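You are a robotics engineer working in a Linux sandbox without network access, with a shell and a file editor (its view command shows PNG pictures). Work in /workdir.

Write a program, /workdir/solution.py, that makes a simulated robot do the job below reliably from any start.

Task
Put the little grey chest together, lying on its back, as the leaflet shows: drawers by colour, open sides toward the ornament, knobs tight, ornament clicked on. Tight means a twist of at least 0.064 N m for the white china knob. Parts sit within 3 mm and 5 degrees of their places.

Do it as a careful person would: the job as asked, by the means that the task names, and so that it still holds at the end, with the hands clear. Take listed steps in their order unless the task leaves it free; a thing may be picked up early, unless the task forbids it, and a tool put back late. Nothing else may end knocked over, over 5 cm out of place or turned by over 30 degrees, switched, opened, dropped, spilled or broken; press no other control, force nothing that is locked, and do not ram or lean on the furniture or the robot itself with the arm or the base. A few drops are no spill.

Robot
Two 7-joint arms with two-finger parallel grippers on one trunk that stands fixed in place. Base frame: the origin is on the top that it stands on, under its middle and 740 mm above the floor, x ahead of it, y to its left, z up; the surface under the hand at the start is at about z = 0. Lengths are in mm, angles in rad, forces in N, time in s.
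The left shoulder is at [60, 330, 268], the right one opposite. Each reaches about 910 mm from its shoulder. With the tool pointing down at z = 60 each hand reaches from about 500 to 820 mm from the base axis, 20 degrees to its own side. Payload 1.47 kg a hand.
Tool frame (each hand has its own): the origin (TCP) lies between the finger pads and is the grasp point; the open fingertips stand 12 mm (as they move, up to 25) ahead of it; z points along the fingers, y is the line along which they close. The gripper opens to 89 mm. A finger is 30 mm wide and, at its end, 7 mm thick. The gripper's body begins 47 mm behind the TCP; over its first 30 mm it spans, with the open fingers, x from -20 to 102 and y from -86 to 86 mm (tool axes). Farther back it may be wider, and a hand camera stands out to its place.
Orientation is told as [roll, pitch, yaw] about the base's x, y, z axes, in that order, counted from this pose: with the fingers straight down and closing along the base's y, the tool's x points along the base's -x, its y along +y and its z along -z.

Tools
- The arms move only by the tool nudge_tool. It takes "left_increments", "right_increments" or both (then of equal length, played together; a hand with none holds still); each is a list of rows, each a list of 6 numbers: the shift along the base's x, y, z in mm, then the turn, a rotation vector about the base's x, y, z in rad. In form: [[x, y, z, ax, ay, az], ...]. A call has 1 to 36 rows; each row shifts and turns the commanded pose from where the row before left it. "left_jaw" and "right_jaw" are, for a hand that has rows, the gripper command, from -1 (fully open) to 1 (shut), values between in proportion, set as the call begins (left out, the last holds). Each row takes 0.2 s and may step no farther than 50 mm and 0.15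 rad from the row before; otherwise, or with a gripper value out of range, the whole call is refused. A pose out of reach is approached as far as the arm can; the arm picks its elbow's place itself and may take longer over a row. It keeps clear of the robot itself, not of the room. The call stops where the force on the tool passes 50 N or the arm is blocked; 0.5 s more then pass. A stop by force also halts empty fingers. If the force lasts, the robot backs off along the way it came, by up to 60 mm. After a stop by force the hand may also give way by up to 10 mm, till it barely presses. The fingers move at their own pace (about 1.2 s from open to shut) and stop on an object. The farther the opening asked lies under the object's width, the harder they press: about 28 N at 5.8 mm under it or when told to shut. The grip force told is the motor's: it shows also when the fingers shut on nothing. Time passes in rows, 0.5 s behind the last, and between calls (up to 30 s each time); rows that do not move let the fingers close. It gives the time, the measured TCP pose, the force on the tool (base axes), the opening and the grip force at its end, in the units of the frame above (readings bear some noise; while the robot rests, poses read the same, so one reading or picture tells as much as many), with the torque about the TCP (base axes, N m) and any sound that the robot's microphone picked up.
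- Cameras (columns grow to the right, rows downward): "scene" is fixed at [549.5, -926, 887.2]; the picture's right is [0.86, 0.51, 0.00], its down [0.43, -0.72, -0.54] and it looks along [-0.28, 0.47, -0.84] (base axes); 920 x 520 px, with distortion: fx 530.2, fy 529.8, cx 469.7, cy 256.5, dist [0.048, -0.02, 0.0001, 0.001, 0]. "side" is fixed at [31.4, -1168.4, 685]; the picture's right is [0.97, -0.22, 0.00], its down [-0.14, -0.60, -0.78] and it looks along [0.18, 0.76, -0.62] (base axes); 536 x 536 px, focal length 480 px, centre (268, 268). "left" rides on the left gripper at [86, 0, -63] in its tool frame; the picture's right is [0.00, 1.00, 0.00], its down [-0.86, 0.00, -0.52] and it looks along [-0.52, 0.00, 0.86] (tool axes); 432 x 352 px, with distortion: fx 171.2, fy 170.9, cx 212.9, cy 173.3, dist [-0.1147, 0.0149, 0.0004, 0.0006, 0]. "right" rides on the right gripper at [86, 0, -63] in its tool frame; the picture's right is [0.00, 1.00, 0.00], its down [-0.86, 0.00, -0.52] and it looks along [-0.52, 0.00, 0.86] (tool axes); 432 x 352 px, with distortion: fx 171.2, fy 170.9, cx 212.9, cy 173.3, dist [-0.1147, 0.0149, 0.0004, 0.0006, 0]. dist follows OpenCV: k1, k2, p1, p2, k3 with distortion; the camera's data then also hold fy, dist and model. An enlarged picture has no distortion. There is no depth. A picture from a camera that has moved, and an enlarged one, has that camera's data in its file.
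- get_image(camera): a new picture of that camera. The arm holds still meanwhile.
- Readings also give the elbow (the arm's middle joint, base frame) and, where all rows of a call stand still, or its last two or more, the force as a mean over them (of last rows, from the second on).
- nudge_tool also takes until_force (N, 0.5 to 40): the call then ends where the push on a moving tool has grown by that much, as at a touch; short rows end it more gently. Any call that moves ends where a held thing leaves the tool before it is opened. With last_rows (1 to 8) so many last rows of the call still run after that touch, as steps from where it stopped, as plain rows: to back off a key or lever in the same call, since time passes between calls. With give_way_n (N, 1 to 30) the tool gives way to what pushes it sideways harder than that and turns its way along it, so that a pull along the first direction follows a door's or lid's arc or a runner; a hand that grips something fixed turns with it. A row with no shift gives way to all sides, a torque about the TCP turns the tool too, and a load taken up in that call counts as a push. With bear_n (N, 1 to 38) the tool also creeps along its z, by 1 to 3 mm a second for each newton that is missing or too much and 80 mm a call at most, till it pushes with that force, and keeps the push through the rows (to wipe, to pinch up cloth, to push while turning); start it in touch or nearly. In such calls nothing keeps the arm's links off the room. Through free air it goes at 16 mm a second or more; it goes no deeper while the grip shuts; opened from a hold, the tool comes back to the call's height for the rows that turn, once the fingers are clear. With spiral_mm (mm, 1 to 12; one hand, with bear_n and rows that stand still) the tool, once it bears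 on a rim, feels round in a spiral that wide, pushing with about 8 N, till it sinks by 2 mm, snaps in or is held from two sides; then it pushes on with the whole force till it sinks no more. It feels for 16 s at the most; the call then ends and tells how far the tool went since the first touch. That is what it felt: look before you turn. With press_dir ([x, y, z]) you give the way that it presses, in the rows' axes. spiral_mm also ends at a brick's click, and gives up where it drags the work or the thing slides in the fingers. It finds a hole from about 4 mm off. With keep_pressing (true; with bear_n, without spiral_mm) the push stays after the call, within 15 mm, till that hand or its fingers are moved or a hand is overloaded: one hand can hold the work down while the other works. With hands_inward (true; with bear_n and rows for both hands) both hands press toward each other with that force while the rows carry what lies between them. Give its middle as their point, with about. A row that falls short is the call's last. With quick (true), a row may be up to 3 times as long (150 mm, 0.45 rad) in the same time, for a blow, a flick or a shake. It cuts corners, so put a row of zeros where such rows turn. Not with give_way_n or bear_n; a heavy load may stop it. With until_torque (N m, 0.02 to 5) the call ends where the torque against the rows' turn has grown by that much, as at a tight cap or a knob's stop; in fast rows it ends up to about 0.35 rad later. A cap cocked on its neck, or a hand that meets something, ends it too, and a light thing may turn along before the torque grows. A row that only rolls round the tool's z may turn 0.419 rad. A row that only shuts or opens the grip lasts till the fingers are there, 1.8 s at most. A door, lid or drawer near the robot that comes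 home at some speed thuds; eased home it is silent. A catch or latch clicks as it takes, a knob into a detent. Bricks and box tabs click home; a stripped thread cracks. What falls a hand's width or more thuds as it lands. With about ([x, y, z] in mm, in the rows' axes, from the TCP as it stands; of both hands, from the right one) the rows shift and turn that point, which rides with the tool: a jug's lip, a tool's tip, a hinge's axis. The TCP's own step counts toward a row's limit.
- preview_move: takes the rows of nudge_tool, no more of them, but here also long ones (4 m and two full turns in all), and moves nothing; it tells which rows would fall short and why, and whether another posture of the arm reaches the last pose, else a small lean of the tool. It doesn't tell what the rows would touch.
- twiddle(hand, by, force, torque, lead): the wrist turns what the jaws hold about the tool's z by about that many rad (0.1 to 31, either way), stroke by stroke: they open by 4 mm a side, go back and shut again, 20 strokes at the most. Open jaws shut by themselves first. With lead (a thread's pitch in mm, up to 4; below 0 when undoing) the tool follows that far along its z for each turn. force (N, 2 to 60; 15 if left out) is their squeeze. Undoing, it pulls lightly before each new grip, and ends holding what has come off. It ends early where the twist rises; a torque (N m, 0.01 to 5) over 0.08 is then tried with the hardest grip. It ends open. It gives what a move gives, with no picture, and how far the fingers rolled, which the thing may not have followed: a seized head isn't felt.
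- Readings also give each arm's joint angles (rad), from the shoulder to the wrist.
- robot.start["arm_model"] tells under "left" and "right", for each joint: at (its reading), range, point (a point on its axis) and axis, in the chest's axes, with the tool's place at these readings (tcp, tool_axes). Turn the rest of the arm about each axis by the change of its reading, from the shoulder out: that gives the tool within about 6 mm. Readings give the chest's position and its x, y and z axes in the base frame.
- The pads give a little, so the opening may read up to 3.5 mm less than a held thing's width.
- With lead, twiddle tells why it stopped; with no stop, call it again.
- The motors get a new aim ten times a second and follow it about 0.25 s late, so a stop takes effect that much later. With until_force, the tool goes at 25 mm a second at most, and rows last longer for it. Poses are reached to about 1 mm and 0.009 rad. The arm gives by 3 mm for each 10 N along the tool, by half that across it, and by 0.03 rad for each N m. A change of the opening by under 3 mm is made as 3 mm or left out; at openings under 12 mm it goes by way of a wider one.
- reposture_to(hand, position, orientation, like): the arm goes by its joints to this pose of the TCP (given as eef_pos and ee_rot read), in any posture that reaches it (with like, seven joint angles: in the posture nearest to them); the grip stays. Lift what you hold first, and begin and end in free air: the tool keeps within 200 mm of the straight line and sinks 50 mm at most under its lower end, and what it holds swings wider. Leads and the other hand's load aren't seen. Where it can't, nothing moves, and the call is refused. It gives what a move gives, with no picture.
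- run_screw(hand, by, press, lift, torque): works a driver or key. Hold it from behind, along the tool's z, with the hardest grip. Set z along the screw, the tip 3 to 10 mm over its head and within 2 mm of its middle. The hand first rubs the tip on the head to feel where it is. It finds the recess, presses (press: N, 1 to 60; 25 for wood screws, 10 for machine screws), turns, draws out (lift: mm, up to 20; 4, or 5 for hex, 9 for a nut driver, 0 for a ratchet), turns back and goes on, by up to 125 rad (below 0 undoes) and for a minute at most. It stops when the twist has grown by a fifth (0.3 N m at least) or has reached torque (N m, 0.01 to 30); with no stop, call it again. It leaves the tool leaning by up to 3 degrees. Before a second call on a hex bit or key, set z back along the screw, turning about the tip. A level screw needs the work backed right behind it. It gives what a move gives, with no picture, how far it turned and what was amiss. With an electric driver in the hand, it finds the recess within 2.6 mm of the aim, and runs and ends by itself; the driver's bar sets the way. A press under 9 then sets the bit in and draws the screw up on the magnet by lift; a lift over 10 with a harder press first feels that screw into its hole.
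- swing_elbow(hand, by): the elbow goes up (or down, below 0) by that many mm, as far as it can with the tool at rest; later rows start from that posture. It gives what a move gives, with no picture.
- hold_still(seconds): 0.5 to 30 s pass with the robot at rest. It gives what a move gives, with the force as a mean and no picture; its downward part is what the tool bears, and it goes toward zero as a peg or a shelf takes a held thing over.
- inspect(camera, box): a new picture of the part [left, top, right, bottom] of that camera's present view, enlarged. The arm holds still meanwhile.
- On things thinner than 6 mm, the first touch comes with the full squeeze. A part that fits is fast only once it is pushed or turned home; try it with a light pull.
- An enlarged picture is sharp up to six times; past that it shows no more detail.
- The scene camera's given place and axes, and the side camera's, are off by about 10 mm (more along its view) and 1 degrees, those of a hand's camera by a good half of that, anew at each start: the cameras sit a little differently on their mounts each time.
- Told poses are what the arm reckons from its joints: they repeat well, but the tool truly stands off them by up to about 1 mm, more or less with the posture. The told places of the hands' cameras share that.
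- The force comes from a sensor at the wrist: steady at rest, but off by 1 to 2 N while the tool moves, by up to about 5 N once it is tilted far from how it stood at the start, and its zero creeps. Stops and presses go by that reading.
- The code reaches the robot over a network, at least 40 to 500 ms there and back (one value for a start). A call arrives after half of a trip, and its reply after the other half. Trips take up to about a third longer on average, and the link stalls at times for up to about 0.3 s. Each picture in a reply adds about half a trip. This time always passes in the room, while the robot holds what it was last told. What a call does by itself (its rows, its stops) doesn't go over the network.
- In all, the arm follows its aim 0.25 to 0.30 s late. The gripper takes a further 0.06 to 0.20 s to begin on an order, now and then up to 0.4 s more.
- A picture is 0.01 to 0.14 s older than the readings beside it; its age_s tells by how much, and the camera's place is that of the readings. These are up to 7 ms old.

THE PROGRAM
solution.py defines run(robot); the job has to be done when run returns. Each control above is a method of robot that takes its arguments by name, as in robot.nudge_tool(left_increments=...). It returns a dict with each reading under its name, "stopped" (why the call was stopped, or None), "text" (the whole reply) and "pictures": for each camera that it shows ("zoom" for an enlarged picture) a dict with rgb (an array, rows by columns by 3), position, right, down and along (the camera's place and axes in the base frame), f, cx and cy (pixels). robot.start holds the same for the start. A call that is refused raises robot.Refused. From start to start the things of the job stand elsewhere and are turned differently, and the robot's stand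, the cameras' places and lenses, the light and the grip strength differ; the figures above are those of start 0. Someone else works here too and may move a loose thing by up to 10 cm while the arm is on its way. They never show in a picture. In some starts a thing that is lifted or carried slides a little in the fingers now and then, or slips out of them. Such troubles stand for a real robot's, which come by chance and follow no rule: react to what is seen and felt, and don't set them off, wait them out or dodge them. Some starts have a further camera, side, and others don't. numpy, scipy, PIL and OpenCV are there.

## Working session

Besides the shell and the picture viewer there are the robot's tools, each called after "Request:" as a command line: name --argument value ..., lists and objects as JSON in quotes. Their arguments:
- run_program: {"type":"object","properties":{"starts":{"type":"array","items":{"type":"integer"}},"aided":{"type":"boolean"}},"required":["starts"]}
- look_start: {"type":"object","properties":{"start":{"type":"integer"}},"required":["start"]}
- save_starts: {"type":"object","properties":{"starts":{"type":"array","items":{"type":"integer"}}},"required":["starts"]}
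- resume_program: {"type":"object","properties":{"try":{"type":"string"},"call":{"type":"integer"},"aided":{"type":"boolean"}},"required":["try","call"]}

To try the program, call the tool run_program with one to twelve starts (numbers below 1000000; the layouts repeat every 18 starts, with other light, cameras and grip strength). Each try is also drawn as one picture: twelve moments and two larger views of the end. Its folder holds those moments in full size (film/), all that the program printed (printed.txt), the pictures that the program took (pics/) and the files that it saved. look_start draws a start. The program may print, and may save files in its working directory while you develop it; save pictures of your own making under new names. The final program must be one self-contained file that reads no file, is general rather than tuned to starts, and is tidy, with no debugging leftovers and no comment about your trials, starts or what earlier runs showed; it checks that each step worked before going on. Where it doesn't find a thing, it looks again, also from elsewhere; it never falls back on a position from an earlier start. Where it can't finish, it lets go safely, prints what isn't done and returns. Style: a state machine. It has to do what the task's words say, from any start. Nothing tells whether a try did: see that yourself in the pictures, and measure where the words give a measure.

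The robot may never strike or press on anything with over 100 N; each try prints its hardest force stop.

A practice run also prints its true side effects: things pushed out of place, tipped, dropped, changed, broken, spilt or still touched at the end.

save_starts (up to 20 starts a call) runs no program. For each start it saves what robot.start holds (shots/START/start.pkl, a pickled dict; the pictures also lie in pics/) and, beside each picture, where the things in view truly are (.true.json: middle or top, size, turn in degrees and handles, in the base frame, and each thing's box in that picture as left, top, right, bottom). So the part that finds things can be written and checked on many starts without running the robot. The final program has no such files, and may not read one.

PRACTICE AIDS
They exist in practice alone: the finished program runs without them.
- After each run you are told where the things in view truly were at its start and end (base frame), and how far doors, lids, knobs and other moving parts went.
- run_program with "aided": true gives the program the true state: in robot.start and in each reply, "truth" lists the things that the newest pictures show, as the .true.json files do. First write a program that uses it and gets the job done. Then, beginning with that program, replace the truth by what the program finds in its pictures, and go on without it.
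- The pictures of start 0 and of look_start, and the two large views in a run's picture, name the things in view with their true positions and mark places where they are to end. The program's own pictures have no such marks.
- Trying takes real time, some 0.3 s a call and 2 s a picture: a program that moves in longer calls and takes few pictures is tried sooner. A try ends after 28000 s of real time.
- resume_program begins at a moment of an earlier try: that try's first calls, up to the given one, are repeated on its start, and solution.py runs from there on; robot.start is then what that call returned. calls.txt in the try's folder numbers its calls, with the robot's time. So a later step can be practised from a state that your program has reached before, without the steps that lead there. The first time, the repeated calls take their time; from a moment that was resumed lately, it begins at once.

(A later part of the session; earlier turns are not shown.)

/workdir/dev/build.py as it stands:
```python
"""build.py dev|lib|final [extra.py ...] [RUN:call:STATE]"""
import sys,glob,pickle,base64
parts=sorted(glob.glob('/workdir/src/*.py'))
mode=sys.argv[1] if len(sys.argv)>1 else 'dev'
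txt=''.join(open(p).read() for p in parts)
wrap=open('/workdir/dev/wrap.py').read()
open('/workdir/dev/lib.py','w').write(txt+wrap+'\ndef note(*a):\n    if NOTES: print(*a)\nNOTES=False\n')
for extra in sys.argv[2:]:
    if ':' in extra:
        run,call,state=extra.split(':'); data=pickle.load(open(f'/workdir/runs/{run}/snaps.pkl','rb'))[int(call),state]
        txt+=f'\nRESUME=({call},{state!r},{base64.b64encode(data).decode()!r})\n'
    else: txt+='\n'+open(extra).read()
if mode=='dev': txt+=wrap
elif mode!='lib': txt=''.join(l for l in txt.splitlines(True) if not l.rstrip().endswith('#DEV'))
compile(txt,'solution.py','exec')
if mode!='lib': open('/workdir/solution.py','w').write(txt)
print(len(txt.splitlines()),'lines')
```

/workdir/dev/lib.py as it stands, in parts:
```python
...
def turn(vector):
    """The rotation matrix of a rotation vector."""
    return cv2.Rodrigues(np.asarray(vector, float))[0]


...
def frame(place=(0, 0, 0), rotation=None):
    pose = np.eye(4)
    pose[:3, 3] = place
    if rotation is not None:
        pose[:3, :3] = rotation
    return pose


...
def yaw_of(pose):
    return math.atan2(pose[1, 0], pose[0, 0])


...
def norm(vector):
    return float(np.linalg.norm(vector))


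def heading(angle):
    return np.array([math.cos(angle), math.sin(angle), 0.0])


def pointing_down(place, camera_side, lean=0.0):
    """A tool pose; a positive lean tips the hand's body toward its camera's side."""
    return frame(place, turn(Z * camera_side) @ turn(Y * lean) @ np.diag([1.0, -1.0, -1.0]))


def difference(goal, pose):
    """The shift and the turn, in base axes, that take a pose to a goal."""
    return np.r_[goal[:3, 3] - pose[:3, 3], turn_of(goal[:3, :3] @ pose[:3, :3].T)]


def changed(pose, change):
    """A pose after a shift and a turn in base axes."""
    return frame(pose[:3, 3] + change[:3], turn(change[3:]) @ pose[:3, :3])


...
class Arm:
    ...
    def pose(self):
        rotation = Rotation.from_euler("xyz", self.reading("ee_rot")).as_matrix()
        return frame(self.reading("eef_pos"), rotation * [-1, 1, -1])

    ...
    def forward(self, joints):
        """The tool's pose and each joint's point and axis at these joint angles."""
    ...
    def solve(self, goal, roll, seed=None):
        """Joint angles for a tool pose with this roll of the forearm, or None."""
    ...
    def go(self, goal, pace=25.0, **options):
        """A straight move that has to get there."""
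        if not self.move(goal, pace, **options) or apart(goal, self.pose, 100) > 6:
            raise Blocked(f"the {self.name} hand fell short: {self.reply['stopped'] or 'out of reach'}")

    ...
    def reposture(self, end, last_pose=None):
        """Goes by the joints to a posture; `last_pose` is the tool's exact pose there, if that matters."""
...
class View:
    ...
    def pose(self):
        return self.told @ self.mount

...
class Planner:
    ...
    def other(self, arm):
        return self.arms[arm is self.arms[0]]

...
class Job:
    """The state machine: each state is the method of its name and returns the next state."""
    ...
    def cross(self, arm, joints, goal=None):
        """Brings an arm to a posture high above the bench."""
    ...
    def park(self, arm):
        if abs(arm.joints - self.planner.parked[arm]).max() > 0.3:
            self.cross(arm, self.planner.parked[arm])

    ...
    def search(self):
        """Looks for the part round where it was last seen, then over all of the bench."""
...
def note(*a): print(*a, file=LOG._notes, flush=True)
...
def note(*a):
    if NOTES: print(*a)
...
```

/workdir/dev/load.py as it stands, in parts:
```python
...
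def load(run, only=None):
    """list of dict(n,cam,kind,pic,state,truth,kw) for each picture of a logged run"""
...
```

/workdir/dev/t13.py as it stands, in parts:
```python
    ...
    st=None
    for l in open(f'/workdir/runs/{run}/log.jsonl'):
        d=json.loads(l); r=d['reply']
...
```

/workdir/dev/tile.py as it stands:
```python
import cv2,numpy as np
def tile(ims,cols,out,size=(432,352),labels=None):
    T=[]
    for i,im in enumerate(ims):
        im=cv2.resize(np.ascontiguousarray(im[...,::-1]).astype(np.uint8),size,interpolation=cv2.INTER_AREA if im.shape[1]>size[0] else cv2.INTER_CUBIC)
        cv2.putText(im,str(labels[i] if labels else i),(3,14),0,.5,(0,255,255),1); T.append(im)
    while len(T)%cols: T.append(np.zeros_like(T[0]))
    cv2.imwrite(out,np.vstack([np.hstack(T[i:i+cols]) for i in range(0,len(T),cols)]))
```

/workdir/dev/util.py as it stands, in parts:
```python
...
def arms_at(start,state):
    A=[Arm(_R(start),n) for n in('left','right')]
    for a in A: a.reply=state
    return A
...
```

View /workdir/v/a.png

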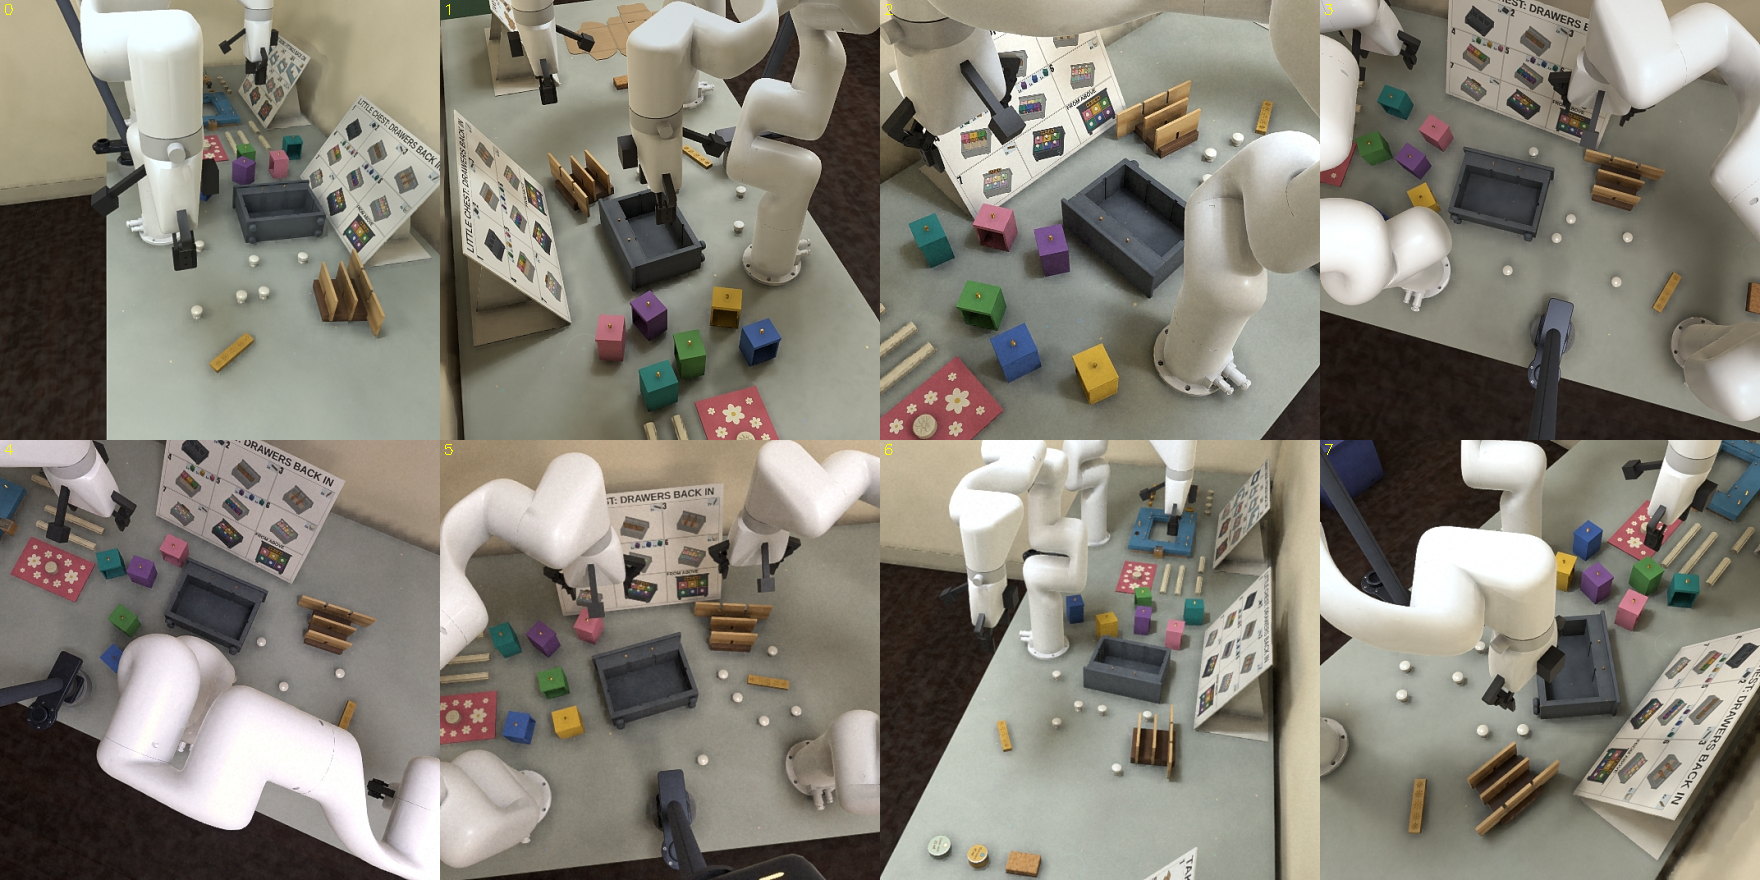

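```bash
cd /workdir && cat > dev/probe.py <<'EOF'
def run(robot):
    job=Job(robot)
    for arm in job.arms:
        x, y, _ = arm.pose[:3, 3]; arm.go(frame((min(x, 400), y, 340), arm.pose[:3, :3]), 40)
    for arm in sorted(job.arms, key=lambda arm: arm.side * arm.pose[1, 3]): job.park(arm)
    def pv(arm,*poses):
        rows=[difference(b,a).tolist() for a,b in zip((arm.pose,)+poses,poses)]
        try: robot.preview_move(**{f'{arm.name}_increments':rows})
        except robot.Refused as e: note(e)
    mode=robot.start['left_eef_pos'][1]<0   # two different starts do the two arms
    arm=job.arms[int(mode)]; other=job.planner.other(arm); s=arm.side
    for r,h in ((380,1.7),(560,2.3)):
        other.reposture(other.solve(pointing_down(other.base+r*heading(h*other.side)+330*Z,h*other.side),0.0))
        T=pointing_down((330,0,280),-s*0.9); job.cross(arm,arm.solve(T,0.0),T)
        for beta in (0.1,0.7,1.2):
            for z in (25,110,240):
                for side in (-1.5,0,1.5,2.9):
                    u=heading(beta*s); yaw=-s*0.9+side
                    pv(arm,pointing_down(other.base+330*u+280*Z,yaw),pointing_down(other.base+330*u+z*Z,yaw),pointing_down(other.base+70*u+z*Z,yaw))
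    # mast
    for beta in (-0.8,0,0.8):
        for z in (25,110,240):
            for side in (-1.5,0,1.5,2.9):
                u=heading(beta); yaw=-s*1.2+side
                pv(arm,pointing_down(230*u+280*Z,yaw),pointing_down(230*u+z*Z,yaw),pointing_down(z*Z,yaw))
    # own base
    for roll in (0.0,2.65,-2.65):
        T=pointing_down(arm.base+270*X+260*Z,0.0 if not roll else math.pi); q=arm.solve(T,roll)
        if q is None: note('no',roll); continue
        q[6]=0; T=arm.forward(q)[0]
        try: job.cross(arm,q,T)
        except Setback as e: note(e); continue
        y0=yaw_of(T)
        for z in (25,80,125):
            for side in (-1.5,0,1.5,2.9):
                for lean in (0,0.3,0.55,0.8):
                    R=turn(Y*lean)@pointing_down((0,0,0),y0+side)[:3,:3]
                    pv(arm,frame(arm.base+270*X+260*Z,R),frame(arm.base+270*X+z*Z,R),frame(arm.base+60*X+z*Z,R))
EOF
python dev/build.py dev dev/probe.py; python - <<'EOF'
import pickle
for s in range(18): print(s,pickle.load(open(f'/workdir/shots/{s}/start.pkl','rb'))['left_eef_pos'],end='; ')
EOF
```

```text
1585 lines
0 [388.9, -48.7, 303.0]; 1 [339.7, 411.8, 351.5]; 2 [363.6, 459.9, 365.4]; 3 [444.5, 461.7, 268.9]; 4 [318.8, -31.7, 373.2]; 5 [379.4, 100.7, 339.8]; 6 [386.7, -62.4, 314.4]; 7 [392.0, 360.4, 281.1]; 8 [462.5, -8.2, 371.9]; 9 [449.8, 108.7, 268.9]; 10 [380.8, 89.9, 307.7]; 11 [369.5, 129.7, 312.7]; 12 [391.9, 247.0, 290.8]; 13 [386.9, -60.7, 320.3]; 14 [432.8, 472.7, 269.6]; 15 [461.4, -33.6, 243.4]; 16 [318.5, -37.5, 373.8]; 17 [366.4, 139.7, 312.1]; 
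```

Request:
run_program --starts '[0,3]'

```text
start 0: the program ran to its end; ended at 166 s after 269 calls; force stops 0; side effects: none; picture: runs/019_start0/film.png
truly, at the start (base frame, mm): little grey chest middle [373.0, -365.0, 39.0], turned -4.0 degrees; long divider middle [457.0, -676.0, 41.0], turned -101.0 degrees; short divider middle [379.0, -661.0, 41.0], turned -101.0 degrees; short divider middle [418.0, -669.0, 41.0], turned -101.0 degrees; small pink drawer middle [458.0, -122.0, 40.0], turned 87.0 degrees; small yellow drawer middle [104.0, -208.0, 40.0], turned 21.0 degrees; small green drawer middle [368.0, -54.0, 40.0], turned 95.0 degrees; small teal drawer middle [543.0, -26.0, 40.0], turned 175.0 degrees; small blue drawer middle [200.0, -187.0, 40.0], turned 50.0 degrees; small purple drawer middle [339.0, -139.0, 40.0], turned -55.0 degrees; white china knob middle [143.0, -429.0, 13.0], turned -29.0 degrees; white china knob middle [262.0, -511.0, 13.0], turned 70.0 degrees; white china knob middle [100.0, -634.0, 13.0], turned 110.0 degrees; white china knob middle [381.0, -527.0, 13.0], turned -53.0 degrees; white china knob middle [203.0, -613.0, 13.0], turned -53.0 degrees; white china knob middle [254.0, -613.0, 13.0], turned -124.0 degrees
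truly, at the end (base frame, mm): little grey chest middle [373.0, -365.0, 39.0], turned -4.0 degrees; long divider middle [457.0, -676.0, 41.0], turned -101.0 degrees; short divider middle [379.0, -661.0, 41.0], turned -101.0 degrees; short divider middle [418.0, -669.0, 41.0], turned -101.0 degrees; small pink drawer middle [458.0, -122.0, 40.0], turned 87.0 degrees; small yellow drawer middle [104.0, -208.0, 40.0], turned 21.0 degrees; small green drawer middle [368.0, -54.0, 40.0], turned 95.0 degrees; small teal drawer middle [543.0, -26.0, 40.0], turned 175.0 degrees; small blue drawer middle [200.0, -187.0, 40.0], turned 50.0 degrees; small purple drawer middle [339.0, -139.0, 40.0], turned -55.0 degrees; white china knob middle [143.0, -429.0, 13.0], turned -29.0 degrees; white china knob middle [262.0, -511.0, 13.0], turned 70.0 degrees; white china knob middle [100.0, -634.0, 13.0], turned 110.0 degrees; white china knob middle [381.0, -527.0, 13.0], turned -53.0 degrees; white china knob middle [203.0, -613.0, 13.0], turned -53.0 degrees; white china knob middle [254.0, -613.0, 13.0], turned -124.0 degrees
real time 247 calls 269

start 3: the program ran to its end; ended at 76 s after 269 calls; force stops 0; side effects: none; picture: runs/019_start3/film.png
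truly, at the start (base frame, mm): little grey chest middle [278.0, 201.0, 39.0], turned -89.0 degrees; long divider middle [427.0, -65.0, 41.0], turned -91.0 degrees; short divider middle [347.0, -63.0, 41.0], turned -91.0 degrees; short divider middle [387.0, -64.0, 41.0], turned -91.0 degrees; small pink drawer middle [391.0, 397.0, 40.0], turned -108.0 degrees; small yellow drawer middle [219.0, 372.0, 40.0], turned -137.0 degrees; small green drawer middle [314.0, 534.0, 40.0], turned -54.0 degrees; small teal drawer middle [442.0, 522.0, 40.0], turned 84.0 degrees; small blue drawer middle [141.0, 477.0, 40.0], turned 159.0 degrees; small purple drawer middle [307.0, 430.0, 40.0], turned -110.0 degrees; white china knob middle [112.0, 138.0, 13.0], turned 155.0 degrees; white china knob middle [216.0, 46.0, 13.0], turned -72.0 degrees; white china knob middle [151.0, -115.0, 13.0], turned 29.0 degrees; white china knob middle [412.0, 156.0, 13.0], turned -105.0 degrees; white china knob middle [270.0, 24.0, 13.0], turned 4.0 degrees; white china knob middle [261.0, -117.0, 13.0], turned 5.0 degrees
truly, at the end (base frame, mm): little grey chest middle [278.0, 201.0, 39.0], turned -89.0 degrees; long divider middle [427.0, -65.0, 41.0], turned -91.0 degrees; short divider middle [347.0, -63.0, 41.0], turned -91.0 degrees; short divider middle [387.0, -64.0, 41.0], turned -91.0 degrees; small pink drawer middle [391.0, 397.0, 40.0], turned -108.0 degrees; small yellow drawer middle [219.0, 372.0, 40.0], turned -137.0 degrees; small green drawer middle [314.0, 534.0, 40.0], turned -54.0 degrees; small teal drawer middle [442.0, 522.0, 40.0], turned 84.0 degrees; small blue drawer middle [141.0, 477.0, 40.0], turned 159.0 degrees; small purple drawer middle [307.0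, 430.0, 40.0], turned -110.0 degrees; white china knob middle [112.0, 138.0, 13.0], turned 155.0 degrees; white china knob middle [216.0, 46.0, 13.0], turned -72.0 degrees; white china knob middle [151.0, -115.0, 13.0], turned 29.0 degrees; white china knob middle [412.0, 156.0, 13.0], turned -105.0 degrees; white china knob middle [270.0, 24.0, 13.0], turned 4.0 degrees; white china knob middle [261.0, -117.0, 13.0], turned 5.0 degrees
real time 194 calls 269
```

```bash
cd /workdir/dev && cat > t15.py <<'EOF'
from util import *
import re,collections
np.set_printoptions(suppress=True,linewidth=220,precision=2)
def minnorm(a,q,goal):
    for _ in range(12):
        F,pts,ax=a.forward(q); e=difference(goal,F)*[1,1,1,300,300,300]
        if norm(e)<.5: break
        J=np.hstack([np.cross(ax,F[:3,3]-pts),ax*300]); q=q+J@np.linalg.solve(J.T@J+25*np.eye(6),e)
    return q
out=[]
for run in ('019_start0','019_start3'):
    for l in open(f'/workdir/runs/{run}/log.jsonl'):
        d=json.loads(l); r=d['reply']
        if d['name']=='start': start=r; st=r; continue
        if d['name']=='preview_move' and 'refused' not in r:
            h=list(d['kw'])[0].split('_')[0]; A={a.name:a for a in arms_at(start,st)}; a=A[h]; o=[x for x in A.values() if x is not a][0]
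            rows=np.array(d['kw'][h+'_increments']); t=r['text']; m=re.search(r'row (\d): (.*?); short by ([\d.]+) mm and ([\d.]+) rad; (.*)',t)
            if not m: print(t); continue
            k=int(m[1])-1; T=a.pose; q=a.joints
            for i in range(k+1):
                f=1 if i<k else max(0,1-float(m[3])/max(norm(rows[i][:3]),1e-6)) if norm(rows[i][:3])>1 else .5
                for s in np.linspace(0,f,14)[1:]: q=minnorm(a,q,changed(T,rows[i]*s))
                T=changed(T,rows[i]*f)
            out.append(dict(run=run,n=d['n'],h=h,k=k,why=m[2],rot=float(m[4]),T=T,q=q,qo=o.joints,rest=m[5][:60],start=start,st=st))
        elif 'left_eef_pos' in r: st=r
pickle.dump(out,open('bound.pkl','wb'))
print(collections.Counter((o['k'],o['why']) for o in out))
for o in out:
    if o['h']=='left':
        a,b=arms_at(o['start'],o['st']); T=o['T']
        print(o['n'],o['k'],o['why'][-22:],T[:3,3].round(),'ro %.0f rs %.0f rm %.0f'%(norm((T[:3,3]-b.base)[:2]),norm((T[:3,3]-a.base)[:2]),norm(T[:2,3])),'yaw %.1f tilt %.2f'%(yaw_of(T),np.arccos(-T[2,2]+0*1e-9 if T[2,2]>-1 else 1)),o['q'].round(1) if o['n']>100 else '',o['rest'][:10]) if o['n']%1==0 and (o['n']<45 or 60<o['n']<80 and 0 or 80<o['n']<118) else 0
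EOF
OMP_NUM_THREADS=1 python t15.py | cut -c1-150
```

```text
Counter({(2, "the arm would meet the robot's body"): 335, (2, 'the arm would meet the other arm'): 64, (0, 'the arm is stretched'): 48, (0, 'joint 5, 
9 0 the arm is stretched [ 381. -259.  280.] ro 329 rs 671 rm 460 yaw -2.2 tilt 0.00  no clear p
10 0 the arm is stretched [ 381. -259.  280.] ro 329 rs 671 rm 460 yaw -0.9 tilt 0.00  no clear p
11 0 the arm is stretched [ 381. -261.  280.] ro 329 rs 673 rm 462 yaw 0.4 tilt 0.00  no clear p
12 0 the arm is stretched [ 381. -261.  280.] ro 329 rs 673 rm 462 yaw 1.6 tilt 0.00  no clear p
13 0 the arm is stretched [ 381. -259.  280.] ro 329 rs 671 rm 460 yaw -2.2 tilt 0.00  no clear p
14 0 the arm is stretched [ 381. -259.  280.] ro 329 rs 671 rm 460 yaw -0.9 tilt 0.00  no clear p
15 0 the arm is stretched [ 381. -261.  280.] ro 329 rs 673 rm 462 yaw 0.4 tilt 0.00  no clear p
16 0 the arm is stretched [ 381. -261.  280.] ro 329 rs 673 rm 462 yaw 1.6 tilt 0.00  no clear p
17 0 the arm is stretched [ 381. -259.  280.] ro 329 rs 671 rm 460 yaw -2.2 tilt 0.00  no clear p
18 0 the arm is stretched [ 381. -259.  280.] ro 329 rs 671 rm 460 yaw -0.9 tilt 0.00  no clear p
19 0 the arm is stretched [ 381. -261.  280.] ro 329 rs 673 rm 462 yaw 0.4 tilt 0.00  no clear p
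20 0 the arm is stretched [ 381. -261.  280.] ro 329 rs 673 rm 462 yaw 1.6 tilt 0.00  no clear p
21 2  meet the robot's body [ 195. -216.   25.] ro 176 rs 563 rm 291 yaw -2.4 tilt 0.00  no clear p
22 2  meet the robot's body [ 186. -224.   25.] ro 165 rs 568 rm 291 yaw -0.9 tilt 0.00  no clear p
23 2 uld meet the other arm [ 166. -240.   25.] ro 139 rs 580 rm 292 yaw 0.6 tilt 0.00  no clear p
24 2  meet the robot's body [ 181. -228.   25.] ro 158 rs 571 rm 291 yaw 2.0 tilt 0.00  no clear p
25 2 uld meet the other arm [ 196. -215.  110.] ro 178 rs 562 rm 291 yaw -2.4 tilt 0.00  no clear p
26 2 uld meet the other arm [ 195. -216.  110.] ro 177 rs 563 rm 291 yaw -0.9 tilt 0.00  no clear p
27 2 uld meet the other arm [ 195. -216.  110.] ro 177 rs 563 rm 291 yaw 0.6 tilt 0.00  no clear p
28 2 uld meet the other arm [ 195. -216.  110.] ro 177 rs 563 rm 291 yaw 2.0 tilt 0.00  no clear p
29 2 uld meet the other arm [ 242. -177.  240.] ro 238 rs 538 rm 300 yaw -2.4 tilt 0.00  no clear p
30 2 uld meet the other arm [ 213. -201.  240.] ro 200 rs 553 rm 293 yaw -0.9 tilt 0.00  no clear p
31 2 uld meet the other arm [ 211. -203.  240.] ro 197 rs 554 rm 293 yaw 0.6 tilt 0.00  no clear p
32 2 uld meet the other arm [ 205. -208.  240.] ro 189 rs 557 rm 292 yaw 2.0 tilt 0.00  no clear p
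33 2  meet the robot's body [ 117. -183.   25.] ro 158 rs 516 rm 217 yaw -2.4 tilt 0.00  no clear p
34 2  meet the robot's body [ 109. -204.   25.] ro 135 rs 536 rm 231 yaw -0.9 tilt 0.00  no clear p
35 2  meet the robot's body [ 102. -223.   25.] ro 115 rs 554 rm 245 yaw 0.6 tilt 0.00  no clear p
36 2  meet the robot's body [ 106. -212.   25.] ro 127 rs 544 rm 237 yaw 2.0 tilt 0.00  no clear p
37 2 uld meet the other arm [ 118. -180.  110.] ro 161 rs 513 rm 215 yaw -2.4 tilt 0.00  no clear p
38 2 uld meet the other arm [ 115. -187.  110.] ro 153 rs 520 rm 220 yaw -0.9 tilt 0.00  no clear p
39 2 uld meet the other arm [ 115. -189.  110.] ro 151 rs 522 rm 221 yaw 0.6 tilt 0.00  no clear p
40 2 uld meet the other arm [ 116. -185.  110.] ro 155 rs 519 rm 219 yaw 2.0 tilt 0.00  no clear p
41 2 uld meet the other arm [ 122. -170.  240.] ro 172 rs 504 rm 209 yaw -2.4 tilt 0.00  no clear p
42 2 uld meet the other arm [ 122. -170.  240.] ro 172 rs 504 rm 209 yaw -0.9 tilt 0.00  no clear p
43 2 uld meet the other arm [ 122. -171.  240.] ro 170 rs 505 rm 210 yaw 0.6 tilt 0.00  no clear p
44 2 uld meet the other arm [ 123. -169.  240.] ro 173 rs 503 rm 209 yaw 2.0 tilt 0.00  no clear p
81 2 uld meet the other arm [  96. -239.  240.] ro 98 rs 570 rm 257 yaw 0.6 tilt 0.00  no clear p
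82 2 uld meet the other arm [ 106. -212.  240.] ro 126 rs 545 rm 237 yaw 2.0 tilt 0.00  no clear p
83 2  meet the robot's body [ 77. -80.  25.] ro 251 rs 410 rm 111 yaw -2.7 tilt 0.00  no clear p
84 2  meet the robot's body [ 51. -52.  25.] ro 278 rs 383 rm 73 yaw -1.2 tilt 0.00  no clear p
85 2  meet the robot's body [ 74. -76.  25.] ro 254 rs 406 rm 106 yaw 0.3 tilt 0.00  no clear p
86 2  meet the robot's body [ 61. -63.  25.] ro 267 rs 393 rm 88 yaw 1.7 tilt 0.00  no clear p
87 2  meet the robot's body [ 58. -60. 110.] ro 270 rs 390 rm 83 yaw -2.7 tilt 0.00  no clear p
88 2  meet the robot's body [ 27. -28. 110.] ro 304 rs 360 rm 39 yaw -1.2 tilt 0.00  no clear p
89 2  meet the robot's body [ 52. -54. 110.] ro 276 rs 384 rm 75 yaw 0.3 tilt 0.00  no clear p
90 2  meet the robot's body [ 39. -40. 110.] ro 290 rs 371 rm 56 yaw 1.7 tilt 0.00  no clear p
91 2  meet the robot's body [  7.  -7. 240.] ro 327 rs 341 rm 10 yaw -2.7 tilt 0.00  no clear p
92 2  meet the robot's body [ 17. -18. 240.] ro 315 rs 351 rm 25 yaw -1.2 tilt 0.00  no clear p
93 2  meet the robot's body [ 13. -14. 240.] ro 320 rs 347 rm 19 yaw 0.3 tilt 0.00  no clear p
94 2  meet the robot's body [ 26. -27. 240.] ro 305 rs 358 rm 37 yaw 1.7 tilt 0.00  no clear p
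95 2  meet the robot's body [108.   0.  25.] ro 333 rs 334 rm 108 yaw -2.7 tilt 0.00  no clear p
96 2  meet the robot's body [111.   0.  25.] ro 334 rs 334 rm 111 yaw -1.2 tilt 0.00  no clear p
97 2  meet the robot's body [75.  0. 25.] ro 330 rs 330 rm 75 yaw 0.3 tilt 0.00  no clear p
98 2 (1 is at the shoulder) [134.   0.  25.] ro 338 rs 338 rm 134 yaw 1.7 tilt 0.00  no clear p
99 2  meet the robot's body [ 37.   0. 110.] ro 331 rs 331 rm 37 yaw -2.7 tilt 0.00  no clear p
100 2  meet the robot's body [ 78.   0. 110.] ro 330 rs 331 rm 78 yaw -1.2 tilt 0.00  no clear p
101 2  meet the robot's body [ 53.   0. 110.] ro 330 rs 330 rm 53 yaw 0.3 tilt 0.00 [ 1.  -0.3  0.6  2.7  0.3  0.7  1.7] no clear p
102 2  meet the robot's body [ 86.   0. 110.] ro 331 rs 331 rm 86 yaw 1.7 tilt 0.00 [ 0.8 -0.3  0.7  2.7  0.3  0.7  2.9] no clear p
103 2  meet the robot's body [  4.   0. 240.] ro 335 rs 335 rm 4 yaw -2.7 tilt 0.00 [ 1.3 -0.5  0.3  2.5  0.2  1.2 -1.1] no clear p
104 2  meet the robot's body [ 39.   0. 240.] ro 331 rs 331 rm 39 yaw -1.2 tilt 0.00 [ 1.1 -0.5  0.4  2.5  0.2  1.2  0.2] no clear p
105 2  meet the robot's body [ 19.   0. 240.] ro 332 rs 333 rm 19 yaw 0.3 tilt 0.00 [ 1.  -0.6  0.6  2.4  0.3  1.2  1.7] no clear p
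106 2  meet the robot's body [ 52.   0. 240.] ro 330 rs 330 rm 52 yaw 1.7 tilt 0.00 [ 0.8 -0.6  0.6  2.5  0.4  1.2  2.9] no clear p
107 2  meet the robot's body [83. 85. 25.] ro 416 rs 246 rm 119 yaw -2.7 tilt 0.00 [ 1.5 -0.3 -0.1  3.  -0.   0.4 -1.2] no clear p
108 2  meet the robot's body [75. 77. 25.] ro 408 rs 253 rm 108 yaw -1.2 tilt 0.00 [ 1.2 -0.2  0.3  3.   0.2  0.4  0.2] no clear p
109 2  meet the robot's body [55. 57. 25.] ro 387 rs 273 rm 79 yaw 0.3 tilt 0.00 [ 0.9 -0.2  0.8  2.9  0.4  0.4  1.6] no clear p
110 1 (1 is at the shoulder) [160. 165.  68.] ro 505 rs 193 rm 230 yaw 1.7 tilt 0.00 [ 0.6 -0.9  0.7  3.1  0.7  0.9  2.3] no clear p
111 2  meet the robot's body [ 74.  76. 110.] ro 406 rs 254 rm 106 yaw -2.7 tilt 0.00 [ 1.5 -0.6  0.   2.9  0.   0.8 -1.2] no clear p
112 2  meet the robot's body [ 55.  57. 110.] ro 387 rs 273 rm 79 yaw -1.2 tilt 0.00 [ 1.2 -0.5  0.4  2.9  0.3  0.8  0.2] no clear p
113 2  meet the robot's body [ 41.  42. 110.] ro 373 rs 288 rm 59 yaw 0.3 tilt 0.00 [ 0.9 -0.6  0.8  2.8  0.5  0.9  1.5] no clear p
114 2  meet the robot's body [ 43.  44. 110.] ro 375 rs 286 rm 62 yaw 1.7 tilt 0.00 [ 0.6 -0.8  1.1  2.8  0.8  1.   2.7] no clear p
115 2  meet the robot's body [ 56.  57. 240.] ro 387 rs 273 rm 80 yaw -2.7 tilt 0.00 [ 1.4 -0.7  0.2  2.6  0.1  1.3 -1.2] no clear p
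116 2  meet the robot's body [ 43.  44. 240.] ro 375 rs 286 rm 62 yaw -1.2 tilt 0.00 [ 1.1 -0.7  0.4  2.6  0.3  1.3  0.1] no clear p
117 2  meet the robot's body [ 15.  16. 240.] ro 349 rs 317 rm 22 yaw 0.3 tilt 0.00 [ 0.7 -0.8  0.8  2.5  0.5  1.3  1.5] no clear p
```

```bash
cd /workdir; ls; ls src dev runs; wc -l src/*
```

```text
dev
pics
runs
shots
solution.py
src
start0
v
dev:
base.py
bound.pkl
build.py
calls.py
col.py
dump.py
kin.py
leaf.py
lib.py
load.py
m6.npy
meas.py
mont.py
p1.py
p2.py
probe.py
t10.py
t11.py
t12.py
t13.py
t14.py
t15.py
t2.py
t3.py
t4.py
t5.py
t6.py
t7.py
t8.py
t9.py
tile.py
tr.py
truth0.pkl
util.py
wrap.py

runs:
002_start6
003_start1
004_start0
005_start6
006_start6
007_start6
008_start6
009_start6
010_start6
011_start6
012_start6
013_start10
014_start18
014_start19
014_start20
014_start21
014_start22
014_start23
014_start24
014_start25
014_start26
015_start27
015_start28
015_start29
015_start30
015_start31
015_start32
015_start33
015_start34
015_start35
016_start38
016_start42
016_start46
016_start53
017_start46
018_start38
018_start42
018_start46
018_start53
019_start0
019_start3

src:
00_head.py
10_geom.py
15_shapes.py
20_arm.py
25_room.py
30_view.py
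32_find.py
35_fit.py
40_bench.py
50_plan.py
60_job.py
   14 src/00_head.py
   80 src/10_geom.py
  134 src/15_shapes.py
  197 src/20_arm.py
  117 src/25_room.py
   57 src/30_view.py
   96 src/32_find.py
  181 src/35_fit.py
   85 src/40_bench.py
  108 src/50_plan.py
  423 src/60_job.py
 1492 total
```

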